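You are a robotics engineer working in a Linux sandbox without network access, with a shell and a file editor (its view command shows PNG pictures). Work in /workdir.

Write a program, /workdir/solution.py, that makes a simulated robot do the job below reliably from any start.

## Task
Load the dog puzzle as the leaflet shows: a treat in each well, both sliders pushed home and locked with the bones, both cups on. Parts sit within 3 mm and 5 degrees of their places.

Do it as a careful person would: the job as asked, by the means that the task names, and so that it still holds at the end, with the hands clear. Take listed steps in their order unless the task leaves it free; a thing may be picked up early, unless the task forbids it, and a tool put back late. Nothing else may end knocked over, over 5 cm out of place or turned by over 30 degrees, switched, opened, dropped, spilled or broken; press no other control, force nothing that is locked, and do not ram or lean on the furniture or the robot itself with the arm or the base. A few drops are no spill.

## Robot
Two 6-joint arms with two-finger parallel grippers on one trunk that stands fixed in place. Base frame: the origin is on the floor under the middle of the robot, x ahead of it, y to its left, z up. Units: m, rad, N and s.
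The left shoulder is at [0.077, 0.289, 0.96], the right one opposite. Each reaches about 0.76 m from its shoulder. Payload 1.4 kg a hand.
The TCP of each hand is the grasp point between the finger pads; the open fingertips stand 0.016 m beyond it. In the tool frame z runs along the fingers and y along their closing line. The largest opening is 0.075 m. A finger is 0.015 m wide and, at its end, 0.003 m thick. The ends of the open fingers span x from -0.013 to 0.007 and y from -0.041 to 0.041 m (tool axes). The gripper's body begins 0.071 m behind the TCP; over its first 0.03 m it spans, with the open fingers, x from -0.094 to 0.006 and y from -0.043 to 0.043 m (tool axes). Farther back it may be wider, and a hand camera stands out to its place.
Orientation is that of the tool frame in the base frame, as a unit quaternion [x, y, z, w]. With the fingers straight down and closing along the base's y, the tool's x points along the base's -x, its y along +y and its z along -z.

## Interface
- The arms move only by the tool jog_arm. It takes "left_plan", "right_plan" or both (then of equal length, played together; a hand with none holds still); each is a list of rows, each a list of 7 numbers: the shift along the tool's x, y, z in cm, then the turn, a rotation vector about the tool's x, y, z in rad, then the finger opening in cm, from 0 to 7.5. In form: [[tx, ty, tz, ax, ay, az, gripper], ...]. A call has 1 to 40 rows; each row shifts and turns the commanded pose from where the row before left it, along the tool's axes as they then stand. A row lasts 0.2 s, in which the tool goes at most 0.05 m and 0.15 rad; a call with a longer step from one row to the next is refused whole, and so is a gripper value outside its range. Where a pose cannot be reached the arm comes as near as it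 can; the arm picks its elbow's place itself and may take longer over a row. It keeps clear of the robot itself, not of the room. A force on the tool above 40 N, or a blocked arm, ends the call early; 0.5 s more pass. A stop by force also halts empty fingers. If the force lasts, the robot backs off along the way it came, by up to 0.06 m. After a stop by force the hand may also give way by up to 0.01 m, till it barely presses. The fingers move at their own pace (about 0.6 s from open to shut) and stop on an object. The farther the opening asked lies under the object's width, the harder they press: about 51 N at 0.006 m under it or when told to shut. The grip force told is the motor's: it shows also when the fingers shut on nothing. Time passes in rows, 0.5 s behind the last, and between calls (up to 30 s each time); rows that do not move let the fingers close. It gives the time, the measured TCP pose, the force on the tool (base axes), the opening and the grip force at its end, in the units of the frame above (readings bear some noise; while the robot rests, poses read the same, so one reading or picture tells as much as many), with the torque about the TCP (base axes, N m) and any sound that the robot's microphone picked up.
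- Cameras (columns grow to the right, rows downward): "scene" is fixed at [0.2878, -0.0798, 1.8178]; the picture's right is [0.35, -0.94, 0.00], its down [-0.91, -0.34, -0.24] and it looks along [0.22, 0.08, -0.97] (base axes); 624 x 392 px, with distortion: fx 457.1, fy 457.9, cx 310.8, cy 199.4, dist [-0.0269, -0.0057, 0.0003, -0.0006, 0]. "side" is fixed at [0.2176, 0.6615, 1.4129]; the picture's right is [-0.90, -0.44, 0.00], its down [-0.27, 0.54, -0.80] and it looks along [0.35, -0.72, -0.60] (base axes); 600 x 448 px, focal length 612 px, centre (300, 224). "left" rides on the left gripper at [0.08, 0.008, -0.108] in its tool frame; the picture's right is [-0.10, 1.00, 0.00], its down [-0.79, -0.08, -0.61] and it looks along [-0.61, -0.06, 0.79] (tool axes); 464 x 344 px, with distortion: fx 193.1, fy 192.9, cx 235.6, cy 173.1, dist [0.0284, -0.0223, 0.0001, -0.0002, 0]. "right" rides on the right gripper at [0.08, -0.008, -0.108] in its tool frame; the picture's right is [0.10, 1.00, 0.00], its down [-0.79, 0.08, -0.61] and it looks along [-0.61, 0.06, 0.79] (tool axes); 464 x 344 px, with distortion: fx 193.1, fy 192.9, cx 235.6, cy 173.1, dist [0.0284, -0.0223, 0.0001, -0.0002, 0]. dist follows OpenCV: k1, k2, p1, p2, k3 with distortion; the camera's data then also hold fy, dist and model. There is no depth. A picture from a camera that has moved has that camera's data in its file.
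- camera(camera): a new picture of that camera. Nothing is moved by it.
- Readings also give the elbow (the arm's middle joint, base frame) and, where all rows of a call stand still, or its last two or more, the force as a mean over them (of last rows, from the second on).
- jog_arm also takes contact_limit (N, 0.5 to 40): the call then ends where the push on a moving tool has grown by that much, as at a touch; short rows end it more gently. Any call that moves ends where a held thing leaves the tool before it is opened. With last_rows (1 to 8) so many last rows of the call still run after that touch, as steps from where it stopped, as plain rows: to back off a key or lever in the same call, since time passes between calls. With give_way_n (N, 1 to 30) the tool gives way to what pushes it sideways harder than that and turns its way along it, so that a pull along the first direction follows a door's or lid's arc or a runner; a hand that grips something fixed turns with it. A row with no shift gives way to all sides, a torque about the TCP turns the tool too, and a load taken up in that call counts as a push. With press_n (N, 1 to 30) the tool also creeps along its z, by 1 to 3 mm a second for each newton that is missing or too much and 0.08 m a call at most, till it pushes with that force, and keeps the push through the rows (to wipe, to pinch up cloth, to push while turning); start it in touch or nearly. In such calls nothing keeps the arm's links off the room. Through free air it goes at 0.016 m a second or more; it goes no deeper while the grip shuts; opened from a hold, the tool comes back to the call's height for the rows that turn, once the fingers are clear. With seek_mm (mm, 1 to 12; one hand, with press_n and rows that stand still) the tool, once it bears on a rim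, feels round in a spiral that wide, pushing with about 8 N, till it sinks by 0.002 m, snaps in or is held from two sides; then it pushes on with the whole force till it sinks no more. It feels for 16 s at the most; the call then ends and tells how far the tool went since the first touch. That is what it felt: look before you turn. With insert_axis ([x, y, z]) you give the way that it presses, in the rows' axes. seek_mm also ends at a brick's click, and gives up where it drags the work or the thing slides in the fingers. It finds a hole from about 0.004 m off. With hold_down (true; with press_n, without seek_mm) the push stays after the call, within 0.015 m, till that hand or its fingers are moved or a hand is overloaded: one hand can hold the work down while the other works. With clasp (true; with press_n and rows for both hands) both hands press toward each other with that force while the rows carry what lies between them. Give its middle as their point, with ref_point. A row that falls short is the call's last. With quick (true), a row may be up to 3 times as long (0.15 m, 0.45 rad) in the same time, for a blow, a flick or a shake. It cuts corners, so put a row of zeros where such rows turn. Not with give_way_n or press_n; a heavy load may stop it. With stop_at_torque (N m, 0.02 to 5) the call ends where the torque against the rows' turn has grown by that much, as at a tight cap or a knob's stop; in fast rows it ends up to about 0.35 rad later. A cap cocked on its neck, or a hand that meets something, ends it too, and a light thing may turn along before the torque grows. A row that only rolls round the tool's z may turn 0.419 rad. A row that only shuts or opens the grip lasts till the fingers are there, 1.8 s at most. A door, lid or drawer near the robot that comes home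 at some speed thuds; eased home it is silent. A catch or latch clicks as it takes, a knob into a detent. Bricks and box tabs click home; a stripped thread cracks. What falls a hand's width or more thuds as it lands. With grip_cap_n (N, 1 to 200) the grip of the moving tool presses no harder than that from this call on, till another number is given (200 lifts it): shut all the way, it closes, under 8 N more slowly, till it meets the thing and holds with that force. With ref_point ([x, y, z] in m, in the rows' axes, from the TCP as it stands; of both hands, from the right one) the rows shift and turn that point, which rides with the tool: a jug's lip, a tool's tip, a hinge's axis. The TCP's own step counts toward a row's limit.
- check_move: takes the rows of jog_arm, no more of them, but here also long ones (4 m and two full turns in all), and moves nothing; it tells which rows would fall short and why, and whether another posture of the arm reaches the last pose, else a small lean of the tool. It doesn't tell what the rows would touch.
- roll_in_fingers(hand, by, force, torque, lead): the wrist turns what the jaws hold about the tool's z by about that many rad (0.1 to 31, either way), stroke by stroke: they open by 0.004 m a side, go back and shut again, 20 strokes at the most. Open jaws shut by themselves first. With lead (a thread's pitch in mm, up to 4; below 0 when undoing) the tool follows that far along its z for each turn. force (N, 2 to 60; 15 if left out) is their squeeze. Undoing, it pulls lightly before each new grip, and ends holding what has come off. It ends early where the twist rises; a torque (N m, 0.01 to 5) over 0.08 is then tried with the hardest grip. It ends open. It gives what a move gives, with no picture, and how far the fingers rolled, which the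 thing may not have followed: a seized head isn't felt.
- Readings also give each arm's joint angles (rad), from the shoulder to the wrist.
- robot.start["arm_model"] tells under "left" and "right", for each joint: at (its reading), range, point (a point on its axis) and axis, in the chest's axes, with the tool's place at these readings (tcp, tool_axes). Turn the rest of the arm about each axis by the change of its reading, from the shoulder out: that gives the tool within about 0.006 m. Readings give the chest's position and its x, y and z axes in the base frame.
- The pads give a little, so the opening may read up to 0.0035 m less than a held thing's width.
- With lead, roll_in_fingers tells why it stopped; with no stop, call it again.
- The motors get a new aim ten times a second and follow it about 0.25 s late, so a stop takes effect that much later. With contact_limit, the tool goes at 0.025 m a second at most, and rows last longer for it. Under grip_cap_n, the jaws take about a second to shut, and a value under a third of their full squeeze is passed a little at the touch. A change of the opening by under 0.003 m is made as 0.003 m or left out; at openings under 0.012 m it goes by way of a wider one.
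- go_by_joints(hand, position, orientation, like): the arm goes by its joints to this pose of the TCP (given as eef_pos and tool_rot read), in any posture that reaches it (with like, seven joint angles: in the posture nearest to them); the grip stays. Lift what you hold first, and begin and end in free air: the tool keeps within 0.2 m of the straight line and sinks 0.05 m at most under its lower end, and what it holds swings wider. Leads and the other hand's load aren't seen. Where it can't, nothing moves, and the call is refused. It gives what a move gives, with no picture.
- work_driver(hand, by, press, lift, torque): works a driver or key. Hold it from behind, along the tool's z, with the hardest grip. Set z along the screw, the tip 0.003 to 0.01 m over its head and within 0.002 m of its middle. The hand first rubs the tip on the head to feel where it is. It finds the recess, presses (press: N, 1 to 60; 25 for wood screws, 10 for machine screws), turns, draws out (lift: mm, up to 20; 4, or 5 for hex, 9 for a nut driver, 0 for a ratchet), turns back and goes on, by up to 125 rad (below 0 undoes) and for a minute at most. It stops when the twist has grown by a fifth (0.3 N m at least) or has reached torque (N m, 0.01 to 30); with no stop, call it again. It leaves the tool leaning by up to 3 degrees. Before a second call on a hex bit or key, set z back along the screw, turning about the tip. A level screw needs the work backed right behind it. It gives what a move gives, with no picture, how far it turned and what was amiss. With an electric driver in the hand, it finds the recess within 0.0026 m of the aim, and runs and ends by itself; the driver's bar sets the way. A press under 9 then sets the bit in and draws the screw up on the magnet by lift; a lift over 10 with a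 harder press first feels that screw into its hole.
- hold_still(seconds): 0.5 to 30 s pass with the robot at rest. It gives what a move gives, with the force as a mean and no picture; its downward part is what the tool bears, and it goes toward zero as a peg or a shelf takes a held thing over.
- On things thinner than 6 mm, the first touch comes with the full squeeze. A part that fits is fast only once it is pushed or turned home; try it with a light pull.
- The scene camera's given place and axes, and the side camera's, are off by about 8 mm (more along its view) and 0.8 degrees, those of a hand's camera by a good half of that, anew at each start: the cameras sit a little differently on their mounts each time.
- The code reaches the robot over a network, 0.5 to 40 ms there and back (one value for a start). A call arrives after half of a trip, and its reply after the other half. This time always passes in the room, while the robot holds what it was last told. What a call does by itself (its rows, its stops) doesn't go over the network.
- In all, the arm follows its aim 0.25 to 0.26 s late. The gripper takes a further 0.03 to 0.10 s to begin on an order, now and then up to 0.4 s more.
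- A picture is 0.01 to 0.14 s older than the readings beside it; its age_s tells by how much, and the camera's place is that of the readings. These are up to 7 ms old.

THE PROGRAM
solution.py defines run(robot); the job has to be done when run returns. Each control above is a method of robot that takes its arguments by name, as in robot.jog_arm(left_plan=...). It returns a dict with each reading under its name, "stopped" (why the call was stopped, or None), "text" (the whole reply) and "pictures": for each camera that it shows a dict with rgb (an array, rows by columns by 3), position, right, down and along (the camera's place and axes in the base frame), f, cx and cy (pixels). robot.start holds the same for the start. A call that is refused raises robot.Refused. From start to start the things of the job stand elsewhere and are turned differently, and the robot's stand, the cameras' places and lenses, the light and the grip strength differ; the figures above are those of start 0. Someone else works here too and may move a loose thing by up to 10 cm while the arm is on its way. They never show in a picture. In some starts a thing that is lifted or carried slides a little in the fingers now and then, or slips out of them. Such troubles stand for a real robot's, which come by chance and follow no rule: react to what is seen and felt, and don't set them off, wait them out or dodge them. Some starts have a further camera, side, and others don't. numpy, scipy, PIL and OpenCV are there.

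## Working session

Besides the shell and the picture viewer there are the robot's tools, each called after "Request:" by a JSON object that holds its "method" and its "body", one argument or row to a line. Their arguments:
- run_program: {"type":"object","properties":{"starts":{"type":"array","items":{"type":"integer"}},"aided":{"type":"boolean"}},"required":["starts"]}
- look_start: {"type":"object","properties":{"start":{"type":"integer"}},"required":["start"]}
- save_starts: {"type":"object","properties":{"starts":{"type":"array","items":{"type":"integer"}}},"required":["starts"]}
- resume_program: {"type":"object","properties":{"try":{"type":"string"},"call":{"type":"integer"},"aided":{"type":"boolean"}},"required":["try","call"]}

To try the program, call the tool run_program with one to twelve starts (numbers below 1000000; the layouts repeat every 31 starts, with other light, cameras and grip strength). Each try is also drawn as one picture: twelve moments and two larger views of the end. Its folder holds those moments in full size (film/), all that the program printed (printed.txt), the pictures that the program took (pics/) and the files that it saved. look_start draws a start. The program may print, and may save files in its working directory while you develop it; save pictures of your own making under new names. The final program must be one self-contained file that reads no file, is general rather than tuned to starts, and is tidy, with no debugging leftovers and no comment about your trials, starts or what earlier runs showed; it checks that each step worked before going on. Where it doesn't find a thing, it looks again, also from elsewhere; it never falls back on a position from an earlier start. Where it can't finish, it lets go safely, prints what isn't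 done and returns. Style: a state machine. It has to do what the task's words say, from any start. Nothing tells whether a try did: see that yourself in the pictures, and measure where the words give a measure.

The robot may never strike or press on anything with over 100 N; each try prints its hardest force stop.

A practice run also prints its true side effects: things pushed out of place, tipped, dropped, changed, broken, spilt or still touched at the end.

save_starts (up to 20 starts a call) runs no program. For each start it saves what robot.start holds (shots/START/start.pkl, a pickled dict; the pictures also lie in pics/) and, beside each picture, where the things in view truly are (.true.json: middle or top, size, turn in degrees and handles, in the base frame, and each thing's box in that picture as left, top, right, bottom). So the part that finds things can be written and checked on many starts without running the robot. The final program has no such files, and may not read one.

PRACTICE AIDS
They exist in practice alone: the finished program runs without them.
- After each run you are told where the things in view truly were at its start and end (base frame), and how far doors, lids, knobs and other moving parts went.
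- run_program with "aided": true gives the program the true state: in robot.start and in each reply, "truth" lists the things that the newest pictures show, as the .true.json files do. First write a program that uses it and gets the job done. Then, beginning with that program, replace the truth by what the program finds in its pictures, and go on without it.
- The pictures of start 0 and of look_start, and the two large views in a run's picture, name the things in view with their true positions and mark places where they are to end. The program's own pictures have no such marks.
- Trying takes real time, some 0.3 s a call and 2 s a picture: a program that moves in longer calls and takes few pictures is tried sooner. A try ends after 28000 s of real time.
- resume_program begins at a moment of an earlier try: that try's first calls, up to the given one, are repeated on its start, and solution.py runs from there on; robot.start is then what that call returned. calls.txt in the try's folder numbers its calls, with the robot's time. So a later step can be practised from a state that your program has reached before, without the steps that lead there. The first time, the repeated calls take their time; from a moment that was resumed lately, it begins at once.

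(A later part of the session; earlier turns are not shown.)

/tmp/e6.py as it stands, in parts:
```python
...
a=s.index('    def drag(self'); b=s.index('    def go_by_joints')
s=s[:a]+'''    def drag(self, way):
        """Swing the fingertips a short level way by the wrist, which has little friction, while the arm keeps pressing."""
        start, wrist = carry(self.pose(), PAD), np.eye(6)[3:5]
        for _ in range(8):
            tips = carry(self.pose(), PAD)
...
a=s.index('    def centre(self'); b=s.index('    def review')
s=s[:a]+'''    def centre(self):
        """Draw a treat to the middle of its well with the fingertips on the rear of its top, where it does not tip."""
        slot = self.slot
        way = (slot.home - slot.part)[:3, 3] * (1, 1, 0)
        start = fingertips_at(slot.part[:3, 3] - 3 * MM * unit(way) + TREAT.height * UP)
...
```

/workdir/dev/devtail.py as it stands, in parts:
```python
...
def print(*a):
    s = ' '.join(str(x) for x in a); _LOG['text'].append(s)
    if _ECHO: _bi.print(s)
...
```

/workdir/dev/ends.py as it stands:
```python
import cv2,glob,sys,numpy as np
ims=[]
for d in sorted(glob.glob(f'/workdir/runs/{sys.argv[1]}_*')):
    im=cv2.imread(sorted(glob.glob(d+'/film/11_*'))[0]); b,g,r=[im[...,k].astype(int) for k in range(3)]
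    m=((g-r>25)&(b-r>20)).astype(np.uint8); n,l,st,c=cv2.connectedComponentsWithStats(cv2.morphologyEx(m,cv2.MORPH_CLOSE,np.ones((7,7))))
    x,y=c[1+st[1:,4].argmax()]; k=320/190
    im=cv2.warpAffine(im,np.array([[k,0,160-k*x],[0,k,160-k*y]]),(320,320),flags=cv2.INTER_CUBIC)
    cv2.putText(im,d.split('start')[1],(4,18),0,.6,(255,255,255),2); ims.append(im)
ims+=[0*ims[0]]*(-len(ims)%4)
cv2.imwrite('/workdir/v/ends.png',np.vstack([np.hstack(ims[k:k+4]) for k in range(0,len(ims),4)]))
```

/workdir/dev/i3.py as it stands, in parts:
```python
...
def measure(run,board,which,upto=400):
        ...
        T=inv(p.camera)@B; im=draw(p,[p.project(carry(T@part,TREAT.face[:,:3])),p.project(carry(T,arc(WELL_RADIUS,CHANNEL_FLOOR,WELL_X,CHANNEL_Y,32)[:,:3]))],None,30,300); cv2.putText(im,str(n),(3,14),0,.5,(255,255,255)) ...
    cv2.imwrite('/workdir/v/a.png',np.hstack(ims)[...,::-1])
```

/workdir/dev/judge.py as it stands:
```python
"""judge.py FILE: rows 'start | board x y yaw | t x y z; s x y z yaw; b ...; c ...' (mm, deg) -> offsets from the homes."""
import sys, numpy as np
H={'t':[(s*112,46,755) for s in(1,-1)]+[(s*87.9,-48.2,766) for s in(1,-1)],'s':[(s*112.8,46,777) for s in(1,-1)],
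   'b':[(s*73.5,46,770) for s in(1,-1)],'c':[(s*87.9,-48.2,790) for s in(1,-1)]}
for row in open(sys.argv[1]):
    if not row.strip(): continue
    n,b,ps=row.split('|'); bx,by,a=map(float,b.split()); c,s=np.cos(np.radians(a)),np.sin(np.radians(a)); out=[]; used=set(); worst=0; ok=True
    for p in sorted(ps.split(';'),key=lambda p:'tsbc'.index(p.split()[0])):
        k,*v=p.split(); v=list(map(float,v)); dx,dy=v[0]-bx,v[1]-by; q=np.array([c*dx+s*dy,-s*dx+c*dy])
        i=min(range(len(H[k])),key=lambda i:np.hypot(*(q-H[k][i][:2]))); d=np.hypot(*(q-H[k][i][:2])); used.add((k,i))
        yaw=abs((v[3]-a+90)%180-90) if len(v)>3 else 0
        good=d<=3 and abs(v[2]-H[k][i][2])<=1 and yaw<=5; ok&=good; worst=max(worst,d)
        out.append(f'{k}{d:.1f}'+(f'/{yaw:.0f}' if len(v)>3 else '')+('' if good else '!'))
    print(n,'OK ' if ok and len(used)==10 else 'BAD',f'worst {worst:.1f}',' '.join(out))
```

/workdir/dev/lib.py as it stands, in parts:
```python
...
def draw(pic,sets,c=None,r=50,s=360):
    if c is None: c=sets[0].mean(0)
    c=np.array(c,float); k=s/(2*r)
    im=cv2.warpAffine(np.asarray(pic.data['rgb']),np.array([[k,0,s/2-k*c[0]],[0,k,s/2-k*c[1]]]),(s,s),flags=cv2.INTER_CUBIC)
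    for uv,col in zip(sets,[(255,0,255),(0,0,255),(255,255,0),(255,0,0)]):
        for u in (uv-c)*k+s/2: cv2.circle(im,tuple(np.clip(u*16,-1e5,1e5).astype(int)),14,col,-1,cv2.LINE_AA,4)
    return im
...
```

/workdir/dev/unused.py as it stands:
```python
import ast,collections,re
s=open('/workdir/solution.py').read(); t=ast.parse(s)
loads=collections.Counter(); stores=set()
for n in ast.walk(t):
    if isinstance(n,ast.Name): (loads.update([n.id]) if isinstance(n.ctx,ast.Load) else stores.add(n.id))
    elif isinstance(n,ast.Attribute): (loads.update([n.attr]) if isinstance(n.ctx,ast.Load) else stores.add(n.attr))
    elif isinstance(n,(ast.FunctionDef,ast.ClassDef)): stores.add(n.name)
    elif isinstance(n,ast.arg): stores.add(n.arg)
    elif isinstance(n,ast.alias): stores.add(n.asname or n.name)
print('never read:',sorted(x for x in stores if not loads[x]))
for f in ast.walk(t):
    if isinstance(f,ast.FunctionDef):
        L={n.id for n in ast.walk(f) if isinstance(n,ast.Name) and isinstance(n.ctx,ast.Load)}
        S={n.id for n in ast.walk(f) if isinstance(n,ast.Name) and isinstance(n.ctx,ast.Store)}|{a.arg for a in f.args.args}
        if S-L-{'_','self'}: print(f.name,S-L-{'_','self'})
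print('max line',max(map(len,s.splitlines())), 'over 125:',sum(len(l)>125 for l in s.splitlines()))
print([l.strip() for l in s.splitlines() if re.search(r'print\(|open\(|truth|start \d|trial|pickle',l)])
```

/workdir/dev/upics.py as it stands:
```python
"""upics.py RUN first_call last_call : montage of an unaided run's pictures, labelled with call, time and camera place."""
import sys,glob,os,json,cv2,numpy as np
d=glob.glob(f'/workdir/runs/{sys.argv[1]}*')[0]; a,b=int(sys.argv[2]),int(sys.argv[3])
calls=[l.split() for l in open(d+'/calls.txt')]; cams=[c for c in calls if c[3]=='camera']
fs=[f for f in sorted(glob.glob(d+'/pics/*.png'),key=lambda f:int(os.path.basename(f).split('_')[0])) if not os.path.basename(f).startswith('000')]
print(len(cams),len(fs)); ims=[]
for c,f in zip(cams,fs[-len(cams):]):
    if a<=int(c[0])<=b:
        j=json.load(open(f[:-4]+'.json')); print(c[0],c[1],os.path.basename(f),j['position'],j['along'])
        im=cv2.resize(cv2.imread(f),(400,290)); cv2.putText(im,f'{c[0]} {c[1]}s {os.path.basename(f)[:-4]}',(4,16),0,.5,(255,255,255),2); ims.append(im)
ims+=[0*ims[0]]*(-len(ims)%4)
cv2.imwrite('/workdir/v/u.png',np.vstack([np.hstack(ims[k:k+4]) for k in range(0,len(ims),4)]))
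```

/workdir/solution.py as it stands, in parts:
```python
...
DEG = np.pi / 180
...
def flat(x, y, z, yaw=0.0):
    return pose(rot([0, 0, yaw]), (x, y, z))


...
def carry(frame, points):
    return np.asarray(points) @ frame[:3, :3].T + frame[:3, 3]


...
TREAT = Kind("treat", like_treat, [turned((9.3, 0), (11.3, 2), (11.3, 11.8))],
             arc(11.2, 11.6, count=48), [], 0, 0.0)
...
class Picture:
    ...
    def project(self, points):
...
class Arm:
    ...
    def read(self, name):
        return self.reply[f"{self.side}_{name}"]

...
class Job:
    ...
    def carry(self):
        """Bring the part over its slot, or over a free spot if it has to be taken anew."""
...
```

View /workdir/v/ends.png

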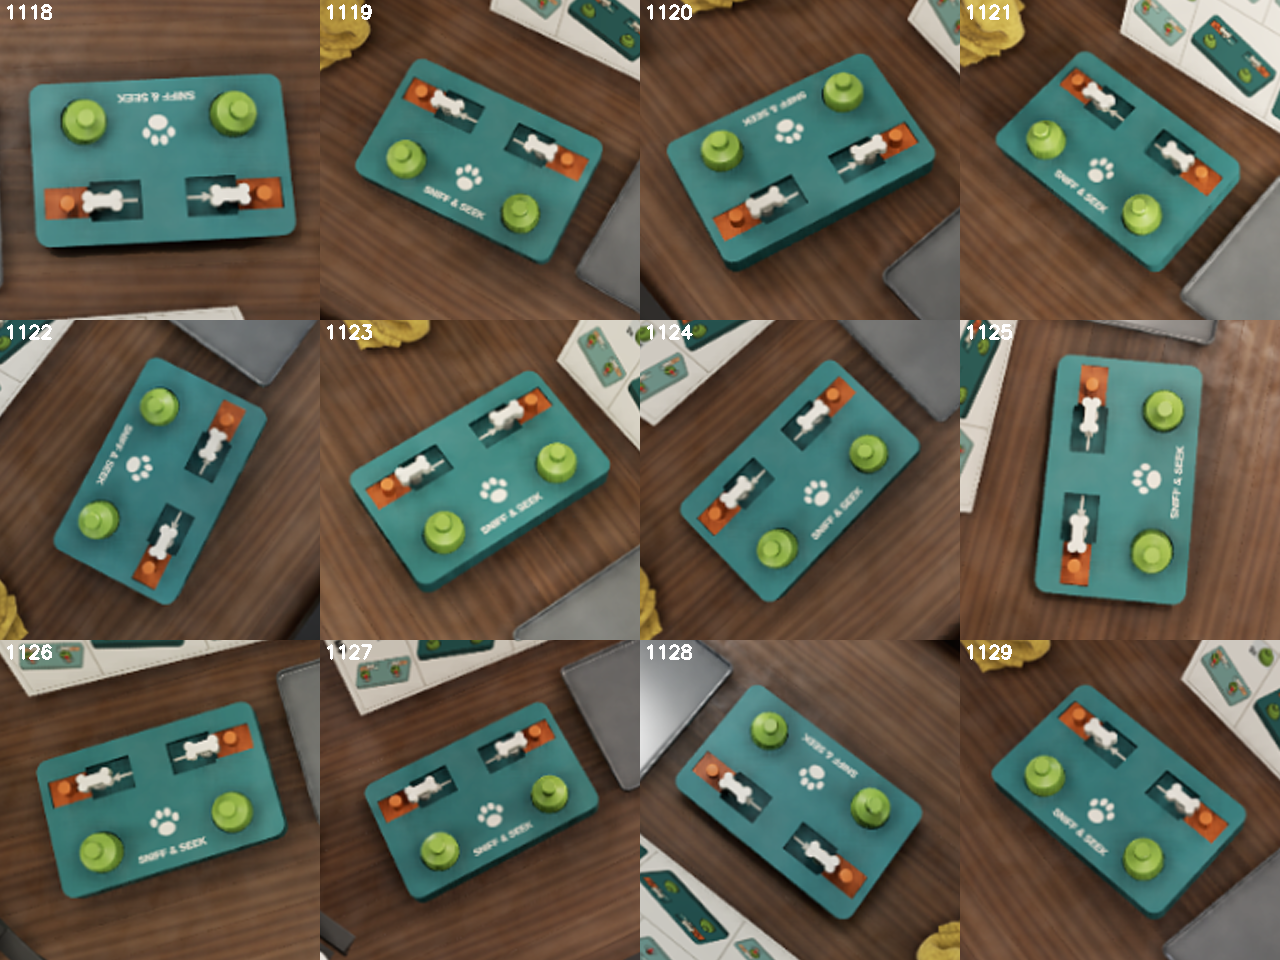

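Request:
{"method": "run_program", "body": {
  "starts": [1130,1131,1132,1133,1134,1135,1136]
}}

```text
start 1130: the program ran to its end; ended at 1024 s after 494 calls; force stops 0; side effects: none; picture: runs/050_start1130/film.png
truly, at the start (base frame, m): dog puzzle board middle [0.54, 0.135, 0.757], turned -90.0 degrees; liver treat middle [0.456, -0.115, 0.75], turned 76.0 degrees; liver treat middle [0.481, -0.154, 0.75], turned -90.0 degrees; liver treat middle [0.481, -0.206, 0.75], turned -90.0 degrees; liver treat middle [0.398, -0.185, 0.746], turned -49.0 degrees; puzzle slider middle [0.549, -0.112, 0.757], turned -90.0 degrees; puzzle cup middle [0.621, -0.12, 0.766], turned -90.0 degrees; locking bone middle [0.537, -0.18, 0.765], turned -90.0 degrees; puzzle slider middle [0.549, -0.248, 0.757], turned -90.0 degrees; puzzle cup middle [0.621, -0.24, 0.766], turned -90.0 degrees; locking bone middle [0.726, -0.245, 0.761], turned 75.0 degrees; puzzle parts tray middle [0.555, -0.18, 0.746], turned -90.0 degrees
truly, at the end (base frame, m): dog puzzle board middle [0.54, 0.135, 0.757], turned -90.0 degrees; liver treat middle [0.587, 0.024, 0.755], turned 46.0 degrees; liver treat middle [0.586, 0.247, 0.755], turned -2.0 degrees; liver treat middle [0.491, 0.046, 0.766], turned -61.0 degrees; liver treat middle [0.492, 0.224, 0.766], turned 40.0 degrees; puzzle slider middle [0.585, 0.022, 0.777], turned -90.0 degrees; puzzle cup middle [0.491, 0.223, 0.79], turned -81.0 degrees; locking bone middle [0.586, 0.209, 0.77], turned 90.0 degrees; puzzle slider middle [0.587, 0.248, 0.777], turned 90.0 degrees; puzzle cup middle [0.491, 0.048, 0.79], turned -51.0 degrees; locking bone middle [0.586, 0.061, 0.77], turned -91.0 degrees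; small yellow t-shirt middle [0.612, 0.491, 0.774], its own corners (two of the hem, then the upper outer ends) [[0.612, 0.422, 0.742], [0.612, 0.479, 0.741], [0.706, 0.52, 0.741], [0.53, 0.432, 0.745]], the middle of its top edge [0.617, 0.582, 0.741], 21% lying open; puzzle parts tray middle [0.555, -0.18, 0.746], turned -90.0 degrees
grasp ended early: the treat is not between the fingers
The puzzle is loaded.

start 1131: the program ran to its end; ended at 849 s after 435 calls; force stops 0; side effects: none; picture: runs/050_start1131/film.png
truly, at the start (base frame, m): dog puzzle board middle [0.47, 0.083, 0.757], turned -174.0 degrees; liver treat middle [0.447, -0.145, 0.75], turned -45.0 degrees; liver treat middle [0.431, -0.204, 0.75], turned -90.0 degrees; liver treat middle [0.431, -0.256, 0.75], turned -90.0 degrees; liver treat middle [0.329, -0.211, 0.746], turned 98.0 degrees; puzzle slider middle [0.505, -0.155, 0.757], turned 85.0 degrees; puzzle cup middle [0.582, -0.159, 0.766], turned 7.0 degrees; locking bone middle [0.487, -0.23, 0.765], turned -90.0 degrees; puzzle slider middle [0.499, -0.298, 0.757], turned -90.0 degrees; puzzle cup middle [0.571, -0.29, 0.766], turned -90.0 degrees; locking bone middle [0.638, -0.224, 0.761], turned -97.0 degrees
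truly, at the end (base frame, m): dog puzzle board middle [0.47, 0.083, 0.757], turned -174.0 degrees; liver treat middle [0.363, 0.028, 0.755], turned 72.0 degrees; liver treat middle [0.378, 0.122, 0.766], turned 136.0 degrees; liver treat middle [0.586, 0.049, 0.755], turned -12.0 degrees; liver treat middle [0.553, 0.14, 0.766], turned 115.0 degrees; puzzle slider middle [0.587, 0.049, 0.777], turned -174.0 degrees; puzzle cup middle [0.553, 0.14, 0.79], turned -115.0 degrees; locking bone middle [0.401, 0.03, 0.77], turned 6.0 degrees; puzzle slider middle [0.362, 0.027, 0.777], turned 6.0 degrees; puzzle cup middle [0.377, 0.122, 0.79], turned -99.0 degrees; locking bone middle [0.548, 0.046, 0.77], turned 5.0 degrees; small yellow t-shirt middle [0.562, 0.441, 0.774], its own corners (two of the hem, then the upper outer ends) [[0.562, 0.372, 0.742], [0.562, 0.429, 0.741], [0.656, 0.47, 0.741], [0.48, 0.382, 0.745]], the middle of its top edge [0.567, 0.532, 0.741], 21% lying open; puzzle parts tray middle [0.505, -0.23, 0.746], turned -90.0 degrees
The puzzle is loaded.

start 1132: the program ran to its end; ended at 803 s after 410 calls; force stops 0; side effects: none; picture: runs/050_start1132/film.png
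truly, at the start (base frame, m): dog puzzle board middle [0.49, 0.235, 0.757], turned -90.0 degrees; liver treat middle [0.414, -0.017, 0.75], turned -1.0 degrees; liver treat middle [0.431, -0.054, 0.75], turned -90.0 degrees; liver treat middle [0.405, -0.107, 0.75], turned -88.0 degrees; liver treat middle [0.309, -0.166, 0.746], turned 124.0 degrees; puzzle slider middle [0.474, 0.012, 0.757], turned -151.0 degrees; puzzle cup middle [0.571, -0.02, 0.766], turned -90.0 degrees; locking bone middle [0.492, -0.067, 0.765], turned 38.0 degrees; puzzle slider middle [0.499, -0.148, 0.757], turned -90.0 degrees; puzzle cup middle [0.577, -0.119, 0.766], turned -35.0 degrees; locking bone middle [0.678, -0.136, 0.761], turned 40.0 degrees; puzzle parts tray middle [0.505, -0.08, 0.746], turned -90.0 degrees
truly, at the end (base frame, m): dog puzzle board middle [0.49, 0.235, 0.757], turned -90.0 degrees; liver treat middle [0.442, 0.148, 0.766], turned 0.0 degrees; liver treat middle [0.442, 0.322, 0.766], turned -69.0 degrees; liver treat middle [0.535, 0.123, 0.755], turned -109.0 degrees; liver treat middle [0.537, 0.348, 0.755], turned -172.0 degrees; puzzle slider middle [0.537, 0.348, 0.777], turned -90.0 degrees; puzzle cup middle [0.443, 0.323, 0.79], turned -60.0 degrees; locking bone middle [0.536, 0.308, 0.77], turned 91.0 degrees; puzzle slider middle [0.537, 0.122, 0.777], turned 90.0 degrees; puzzle cup middle [0.443, 0.148, 0.79], turned 29.0 degrees; locking bone middle [0.536, 0.162, 0.77], turned 90.0 degrees; small yellow t-shirt middle [0.562, 0.591, 0.774], its own corners (two of the hem, then the upper outer ends) [[0.562, 0.522, 0.742], [0.562, 0.579, 0.741], [0.656, 0.62, 0.741], [0.48, 0.532, 0.745]], the middle of its top edge [0.567, 0.682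, 0.741], 21% lying open
insert ended early: stopped in row 6 (left hand): the held thing left the tool; the commanded pose is now the measured one
The puzzle is loaded.

start 1133: the program ran to its end; ended at 873 s after 469 calls; force stops 0; side effects: none; picture: runs/050_start1133/film.png
truly, at the start (base frame, m): dog puzzle board middle [0.474, 0.285, 0.757], turned 123.0 degrees; liver treat middle [0.423, 0.033, 0.75], turned -89.0 degrees; liver treat middle [0.431, -0.004, 0.75], turned -90.0 degrees; liver treat middle [0.448, -0.047, 0.75], turned 9.0 degrees; liver treat middle [0.325, -0.065, 0.746], turned -132.0 degrees; puzzle slider middle [0.499, 0.047, 0.757], turned 82.0 degrees; puzzle cup middle [0.571, 0.03, 0.766], turned -90.0 degrees; locking bone middle [0.487, -0.03, 0.765], turned -90.0 degrees; puzzle slider middle [0.499, -0.098, 0.757], turned -90.0 degrees; puzzle cup middle [0.579, -0.115, 0.766], turned -117.0 degrees; locking bone middle [0.67, -0.059, 0.761], turned -120.0 degrees; puzzle parts tray middle [0.505, -0.03, 0.746], turned -90.0 degrees; dog puzzle leaflet middle [0.763, 0.209, 0.873], turned -91.0 degrees
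truly, at the end (base frame, m): dog puzzle board middle [0.474, 0.285, 0.757], turned 123.0 degrees; liver treat middle [0.375, 0.355, 0.755], turned -66.0 degrees; liver treat middle [0.467, 0.385, 0.766], turned 2.0 degrees; liver treat middle [0.562, 0.236, 0.766], turned 2.0 degrees; liver treat middle [0.496, 0.167, 0.755], turned -130.0 degrees; puzzle slider middle [0.375, 0.356, 0.777], turned 123.0 degrees; puzzle cup middle [0.468, 0.384, 0.79], turned -47.0 degrees; locking bone middle [0.395, 0.322, 0.77], turned -57.0 degrees; puzzle slider middle [0.496, 0.165, 0.777], turned -57.0 degrees; puzzle cup middle [0.561, 0.235, 0.79], turned -43.0 degrees; locking bone middle [0.475, 0.198, 0.77], turned -57.0 degrees; small yellow t-shirt middle [0.562, 0.641, 0.774], its own corners (two of the hem, then the upper outer ends) [[0.562, 0.572, 0.742], [0.562, 0.629, 0.741], [0.656, 0.67, 0.741], [0.48, 0.582, 0.745]], the middle of its top edge [0.567, 0.732, 0.741], 21% lying open
grasp ended early: the slider is not between the fingers
The puzzle is loaded.

start 1134: the program ran to its end; ended at 808 s after 433 calls; force stops 0; side effects: none; picture: runs/050_start1134/film.png
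truly, at the start (base frame, m): dog puzzle board middle [0.484, 0.289, 0.757], turned -96.0 degrees; liver treat middle [0.406, 0.039, 0.75], turned -84.0 degrees; liver treat middle [0.431, -0.004, 0.75], turned -90.0 degrees; liver treat middle [0.413, -0.065, 0.75], turned 154.0 degrees; liver treat middle [0.336, -0.083, 0.746], turned -164.0 degrees; puzzle slider middle [0.499, 0.038, 0.757], turned -90.0 degrees; puzzle cup middle [0.669, -0.093, 0.762], turned -123.0 degrees; locking bone middle [0.487, -0.03, 0.765], turned -90.0 degrees; puzzle slider middle [0.499, -0.098, 0.757], turned -90.0 degrees; puzzle cup middle [0.571, -0.09, 0.766], turned -90.0 degrees; locking bone middle [0.635, 0.008, 0.761], turned -44.0 degrees; puzzle parts tray middle [0.505, -0.03, 0.746], turned -90.0 degrees
truly, at the end (base frame, m): dog puzzle board middle [0.484, 0.289, 0.757], turned -96.0 degrees; liver treat middle [0.519, 0.172, 0.755], turned -99.0 degrees; liver treat middle [0.446, 0.381, 0.766], turned -55.0 degrees; liver treat middle [0.542, 0.396, 0.755], turned 169.0 degrees; liver treat middle [0.428, 0.207, 0.766], turned 172.0 degrees; puzzle slider middle [0.519, 0.172, 0.777], turned -96.0 degrees; puzzle cup middle [0.427, 0.205, 0.79], turned -59.0 degrees; locking bone middle [0.538, 0.357, 0.77], turned -96.0 degrees; puzzle slider middle [0.543, 0.397, 0.777], turned 84.0 degrees; puzzle cup middle [0.445, 0.382, 0.79], turned 5.0 degrees; locking bone middle [0.522, 0.211, 0.77], turned -94.0 degrees; small yellow t-shirt middle [0.562, 0.641, 0.774], its own corners (two of the hem, then the upper outer ends) [[0.562, 0.572, 0.742], [0.562, 0.629, 0.741], [0.656, 0.67, 0.741], [0.48, 0.582, 0.745]], the middle of its top edge [0.567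, 0.732, 0.741], 21% lying open
The puzzle is loaded.

start 1135: the program ran to its end; ended at 915 s after 452 calls; force stops 0; side effects: none; picture: runs/050_start1135/film.png
truly, at the start (base frame, m): dog puzzle board middle [0.49, 0.185, 0.757], turned -90.0 degrees; liver treat middle [0.431, -0.052, 0.75], turned -90.0 degrees; liver treat middle [0.431, -0.104, 0.75], turned -90.0 degrees; liver treat middle [0.524, -0.134, 0.75], turned -6.0 degrees; liver treat middle [0.34, -0.178, 0.746], turned -174.0 degrees; puzzle slider middle [0.499, -0.062, 0.757], turned -90.0 degrees; puzzle cup middle [0.583, -0.061, 0.766], turned -10.0 degrees; locking bone middle [0.487, -0.13, 0.765], turned -90.0 degrees; puzzle slider middle [0.499, -0.198, 0.757], turned -90.0 degrees; puzzle cup middle [0.571, -0.19, 0.766], turned -90.0 degrees; locking bone middle [0.67, -0.195, 0.761], turned 52.0 degrees; puzzle parts tray middle [0.505, -0.13, 0.746], turned -90.0 degrees
truly, at the end (base frame, m): dog puzzle board middle [0.49, 0.185, 0.757], turned -90.0 degrees; liver treat middle [0.443, 0.273, 0.766], turned -47.0 degrees; liver treat middle [0.443, 0.097, 0.766], turned -70.0 degrees; liver treat middle [0.536, 0.298, 0.755], turned 114.0 degrees; liver treat middle [0.538, 0.074, 0.755], turned -64.0 degrees; puzzle slider middle [0.538, 0.073, 0.777], turned -90.0 degrees; puzzle cup middle [0.441, 0.274, 0.79], turned 48.0 degrees; locking bone middle [0.535, 0.26, 0.77], turned 91.0 degrees; puzzle slider middle [0.536, 0.299, 0.777], turned 90.0 degrees; puzzle cup middle [0.443, 0.098, 0.79], turned -50.0 degrees; locking bone middle [0.537, 0.113, 0.77], turned -90.0 degrees; small yellow t-shirt middle [0.562, 0.541,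 0.774], its own corners (two of the hem, then the upper outer ends) [[0.562, 0.472, 0.742], [0.562, 0.529, 0.741], [0.656, 0.57, 0.741], [0.48, 0.482, 0.745]], the middle of its top edge [0.567, 0.632, 0.741], 21% lying open; puzzle parts tray middle [0.505, -0.13, 0.746], turned -90.0 degrees
The puzzle is loaded.

start 1136: the program ran to its end; ended at 1113 s after 545 calls; force stops 0; side effects: none; picture: runs/050_start1136/film.png
truly, at the start (base frame, m): dog puzzle board middle [0.484, 0.184, 0.757], turned -77.0 degrees; liver treat middle [0.481, -0.052, 0.75], turned -90.0 degrees; liver treat middle [0.481, -0.104, 0.75], turned -90.0 degrees; liver treat middle [0.481, -0.156, 0.75], turned -90.0 degrees; liver treat middle [0.484, -0.235, 0.75], turned 175.0 degrees; puzzle slider middle [0.55, -0.041, 0.757], turned -120.0 degrees; puzzle cup middle [0.621, -0.07, 0.766], turned -90.0 degrees; locking bone middle [0.537, -0.13, 0.765], turned -90.0 degrees; puzzle slider middle [0.549, -0.198, 0.757], turned -90.0 degrees; puzzle cup middle [0.724, -0.202, 0.762], turned 94.0 degrees; locking bone middle [0.61, -0.13, 0.765], turned -90.0 degrees; puzzle parts tray middle [0.555, -0.13, 0.746], turned -90.0 degrees
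truly, at the end (base frame, m): dog puzzle board middle [0.484, 0.184, 0.757], turned -77.0 degrees; liver treat middle [0.417, 0.259, 0.766], turned -57.0 degrees; liver treat middle [0.456, 0.088, 0.766], turned -77.0 degrees; liver treat middle [0.503, 0.303, 0.755], turned -8.0 degrees; liver treat middle [0.555, 0.085, 0.755], turned 176.0 degrees; puzzle slider middle [0.555, 0.085, 0.777], turned -77.0 degrees; puzzle cup middle [0.417, 0.258, 0.79], turned -17.0 degrees; locking bone middle [0.513, 0.266, 0.77], turned 103.0 degrees; puzzle slider middle [0.504, 0.305, 0.777], turned 103.0 degrees; puzzle cup middle [0.457, 0.087, 0.79], turned 136.0 degrees; locking bone middle [0.545, 0.123, 0.77], turned 103.0 degrees; small yellow t-shirt middle [0.612, 0.541, 0.774], its own corners (two of the hem, then the upper outer ends) [[0.612, 0.472, 0.742], [0.612, 0.529, 0.741], [0.706, 0.57, 0.741], [0.53, 0.482, 0.745]], the middle of its top edge [0.617, 0.632, 0.741], 21% lying open; puzzle parts tray middle [0.555, -0.13, 0.746], turned -90.0 degrees
The puzzle is loaded.
```

```bash
cd /workdir && cat > dev/end050.txt <<'EOF'
1130|540 135 -90|t 587 24 755;t 586 247 755;t 491 46 766;t 492 224 766;s 585 22 777 -90;c 491 223 790;b 586 209 770 90;s 587 248 777 90;c 491 48 790;b 586 61 770 -91
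1131|470 83 -174|t 363 28 755;t 378 122 766;t 586 49 755;t 553 140 766;s 587 49 777 -174;c 553 140 790;b 401 30 770 6;s 362 27 777 6;c 377 122 790;b 548 46 770 5
1132|490 235 -90|t 442 148 766;t 442 322 766;t 535 123 755;t 537 348 755;s 537 348 777 -90;c 443 323 790;b 536 308 770 91;s 537 122 777 90;c 443 148 790;b 536 162 770 90
1133|474 285 123|t 375 355 755;t 467 385 766;t 562 236 766;t 496 167 755;s 375 356 777 123;c 468 384 790;b 395 322 770 -57;s 496 165 777 -57;c 561 235 790;b 475 198 770 -57
1134|484 289 -96|t 519 172 755;t 446 381 766;t 542 396 755;t 428 207 766;s 519 172 777 -96;c 427 205 790;b 538 357 770 -96;s 543 397 777 84;c 445 382 790;b 522 211 770 -94
1135|490 185 -90|t 443 273 766;t 443 97 766;t 536 298 755;t 538 74 755;s 538 73 777 -90;c 441 274 790;b 535 260 770 91;s 536 299 777 90;c 443 98 790;b 537 113 770 -90
1136|484 184 -77|t 417 259 766;t 456 88 766;t 503 303 755;t 555 85 755;s 555 85 777 -77;c 417 258 790;b 513 266 770 103;s 504 305 777 103;c 457 87 790;b 545 123 770 103
EOF
python3 dev/judge.py dev/end050.txt; python3 dev/ends.py 050
cat runs/0{48,49,50}_*/printed.txt | sort | uniq -c | cut -c1-150
cd dev; python3 - <<'EOF' >/dev/null
from i3 import *
rows=[]
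for run,B,k,ns in (('049_start1125',flat(.478,.088,.774,-84*DEG),0,(314,338,368,471)),('049_start1125',flat(.478,.088,.774,-84*DEG),2,(176,179,184,398)),('049_start1129',flat(.48,.185,.774,-82*DEG),2,(162,167,328,417))):
    ims=[]
    for n,p,part,sl in measure(run,B,k,600):
        if n in ns:
            im=draw(p,[p.project(carry(inv(p.camera)@B@part,TREAT.face[:,:3]))],None,45,240); cv2.putText(im,f'{run[-4:]} {n}',(3,14),0,.5,(255,255,255)); ims.append((255*(im/255)**.6).astype(np.uint8))
    rows.append(np.hstack(ims))
cv2.imwrite('/workdir/v/a.png',np.vstack(rows)[...,::-1])
EOF
```

```text
1130 OK  worst 1.4 t1.4 t0.0 t1.4 t1.1 s1.0/0 s1.0/0 b0.5/0 b0.5/1 c0.8 c1.2
1131 OK  worst 2.5 t2.5 t0.5 t0.2 t0.6 s0.0/0 s1.7/0 b0.8/0 b1.1/1 c0.6 c0.6
1132 OK  worst 1.5 t0.9 t0.9 t1.0 t1.4 s1.0/0 s1.0/0 b0.5/1 b0.5/0 c1.2 c1.5
1133 OK  worst 2.8 t1.3 t0.5 t1.6 t1.1 s1.8/0 s0.9/0 b0.6/0 b0.5/0 c1.7 c2.8
1134 OK  worst 1.6 t1.3 t0.9 t0.7 t1.2 s1.0/0 s1.6/0 b0.6/0 b0.1/2 c1.6 c0.6
1135 OK  worst 2.2 t1.2 t1.2 t1.0 t2.2 s2.2/0 s1.2/0 b1.8/1 b1.8/0 c1.4 c1.5
1136 OK  worst 1.0 t0.3 t0.9 t0.8 t1.0 s1.0/0 s0.9/0 b0.7/0 b0.4/0 c0.8 c0.5
     31 The puzzle is loaded.
      1 grasp ended early: the fingers did not close on the treat
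      1 grasp ended early: the slider is not between the fingers
      3 grasp ended early: the treat is not between the fingers
      1 insert ended early: stopped in row 6 (left hand): the held thing left the tool; the commanded pose is now the measured one
      1 insert ended early: the place is out of reach
      1 set_down ended early: stopped in row 8 (right hand): the held thing left the tool; the commanded pose is now the measured one
```

View /workdir/v/ends.png

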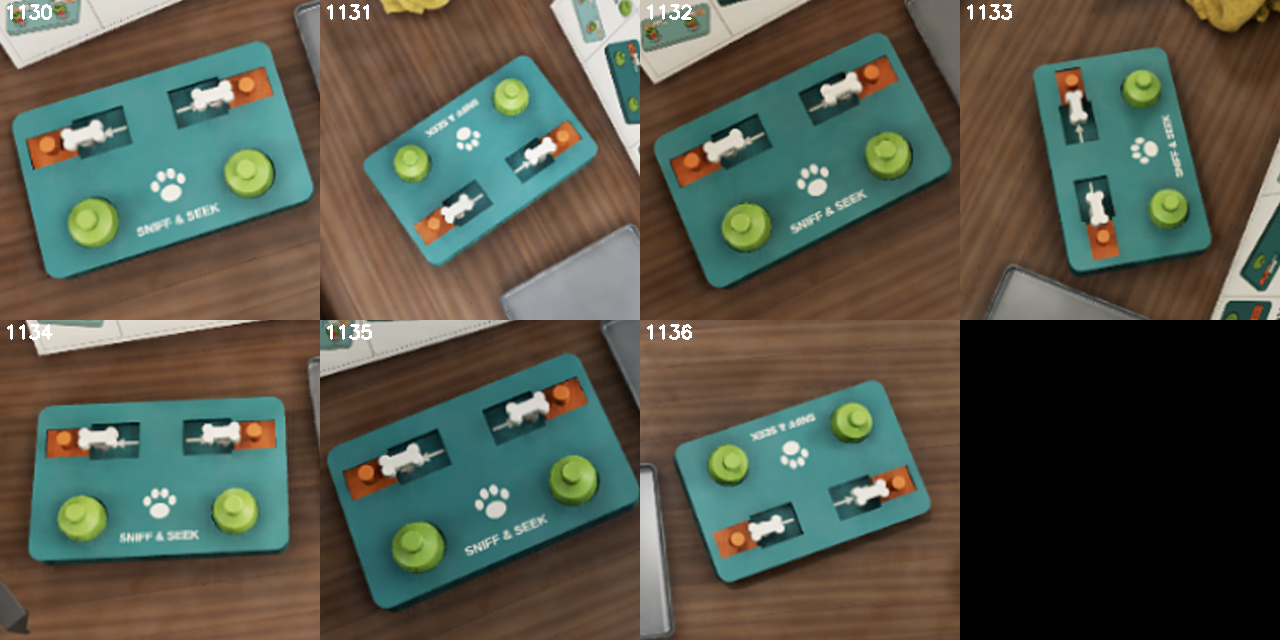

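View /workdir/v/a.png

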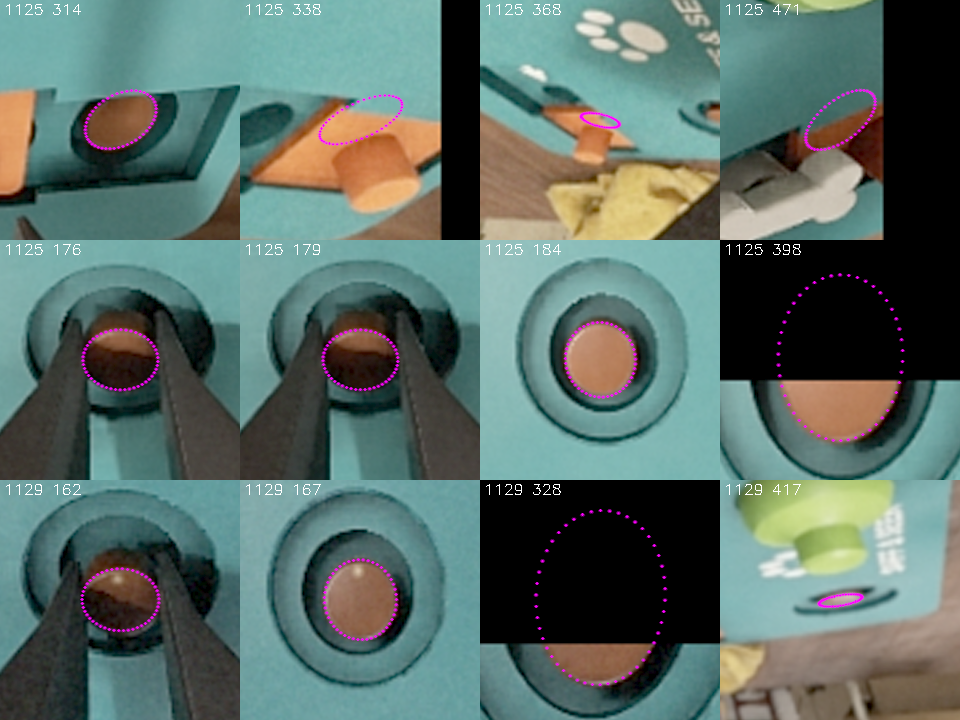

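```bash
cd /workdir && for r in 048_start1114 050_start1132; do echo $r; grep -n go_by runs/$r/calls.txt | cut -d: -f2; done; cmp solution.py bak/solution_048.py && python3 dev/unused.py && grep -n -i -E "open\(|pickle|truth|debug|TODO|start [0-9]|trial" solution.py
```

```text
048_start1114
1 0.8 s go_by_joints
3 6.0 s go_by_joints
438 860.8 s go_by_joints
050_start1132
1 0.7 s go_by_joints
3 5.6 s go_by_joints
144 297.8 s go_by_joints
never read: ['_', 'approach', 'calibrate', 'choose', 'finish', 'inspect', 'lift', 'push', 'recover', 'review', 'search', 'survey']
face_seen {'ray'}
max line 128 over 125: 4
['print(f"{state.name.lower()} ended early: {trouble}")', 'print("Not done: " + ", ".join(missing) if missing else "The puzzle is loaded.")']
1837:        todo = [slot for slot in self.world.slots if not slot.done]
1838:        return [slot for slot in todo if slot.kind is todo[0].kind]
```

```bash
cd /workdir && python3 dev/upics.py 048_start1114 428 446 >/dev/null && cp v/u.png v/u1.png && python3 dev/upics.py 050_start1132 134 152 >/dev/null && python3 -c "
import cv2,numpy as np
cv2.imwrite('v/u.png',cv2.resize(np.vstack([cv2.imread('v/u1.png'),cv2.imread('v/u.png')]),None,fx=.85,fy=.85))"
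```

```text
(no output)
```

View /workdir/v/u.png

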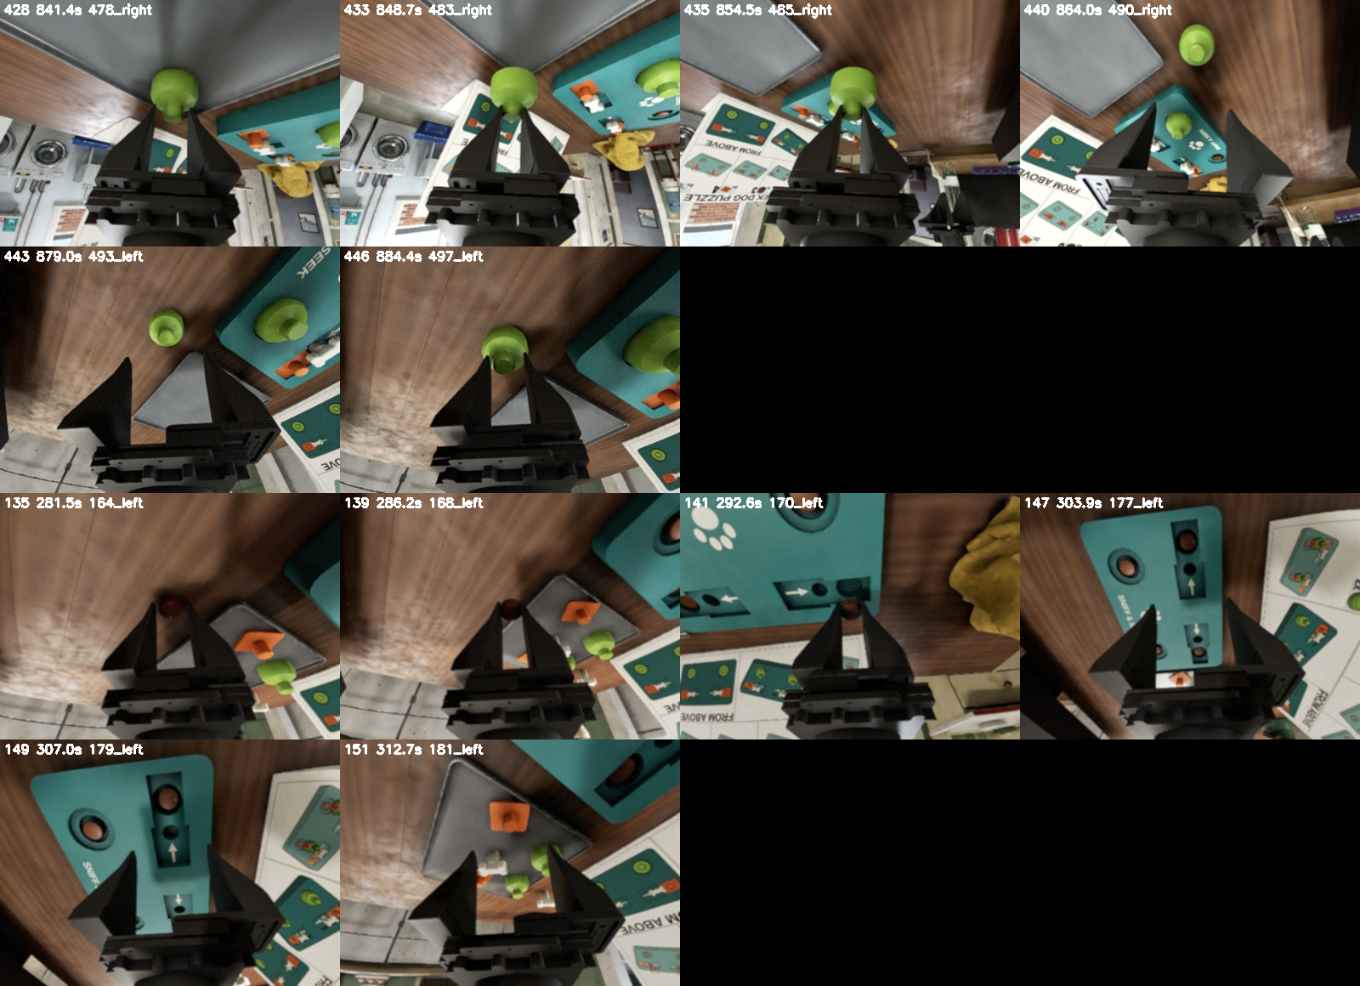

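```bash
cd /workdir && cmp solution.py bak/solution_048.py && echo same && python -c "import ast;ast.parse(open('solution.py').read());print('parses')" && wc -l solution.py && grep -nE "open\(|pickle|imwrite|imread|truth|np\.load|np\.save" solution.py | head -20; head -40 solution.py
```

```text
same
parses
2201 solution.py
"""Loads the dog puzzle in the leaflet's order: treats, sliders, bones, cups.

The scene camera tells roughly what lies where. The hands' cameras then fit models of the board and the parts to
edges in their pictures, which also shows how far the soft arms are from their readings. A state machine (Job) takes
one part at a time, sets it into its place, looks at the result and puts right what is amiss.
"""
from collections import Counter
from contextlib import suppress
from dataclasses import dataclass
from enum import Enum, auto
from itertools import islice, product

import cv2
import numpy as np
from numpy.linalg import LinAlgError, inv, norm
from scipy.spatial import ConvexHull, QhullError
from scipy.spatial.transform import Rotation

MM = 0.001
DEG = np.pi / 180
UP = np.array([0.0, 0.0, 1.0])
TABLE_Z = 0.740


# ---------------------------------------------------------------- geometry

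def rot(vector):
    return cv2.Rodrigues(np.array(vector, float))[0]


def rotvec(matrix):
    return Rotation.from_matrix(matrix).as_rotvec()


def about(axis, angle):
    """Rotations about the x, y or z axis (0, 1, 2), one for each angle."""
    out = np.zeros(np.shape(angle) + (3, 3))
    a, b = (axis + 1) % 3, (axis + 2) % 3
    out[..., axis, axis] = 1
    out[..., a, a] = out[..., b, b] = np.cos(angle)
```

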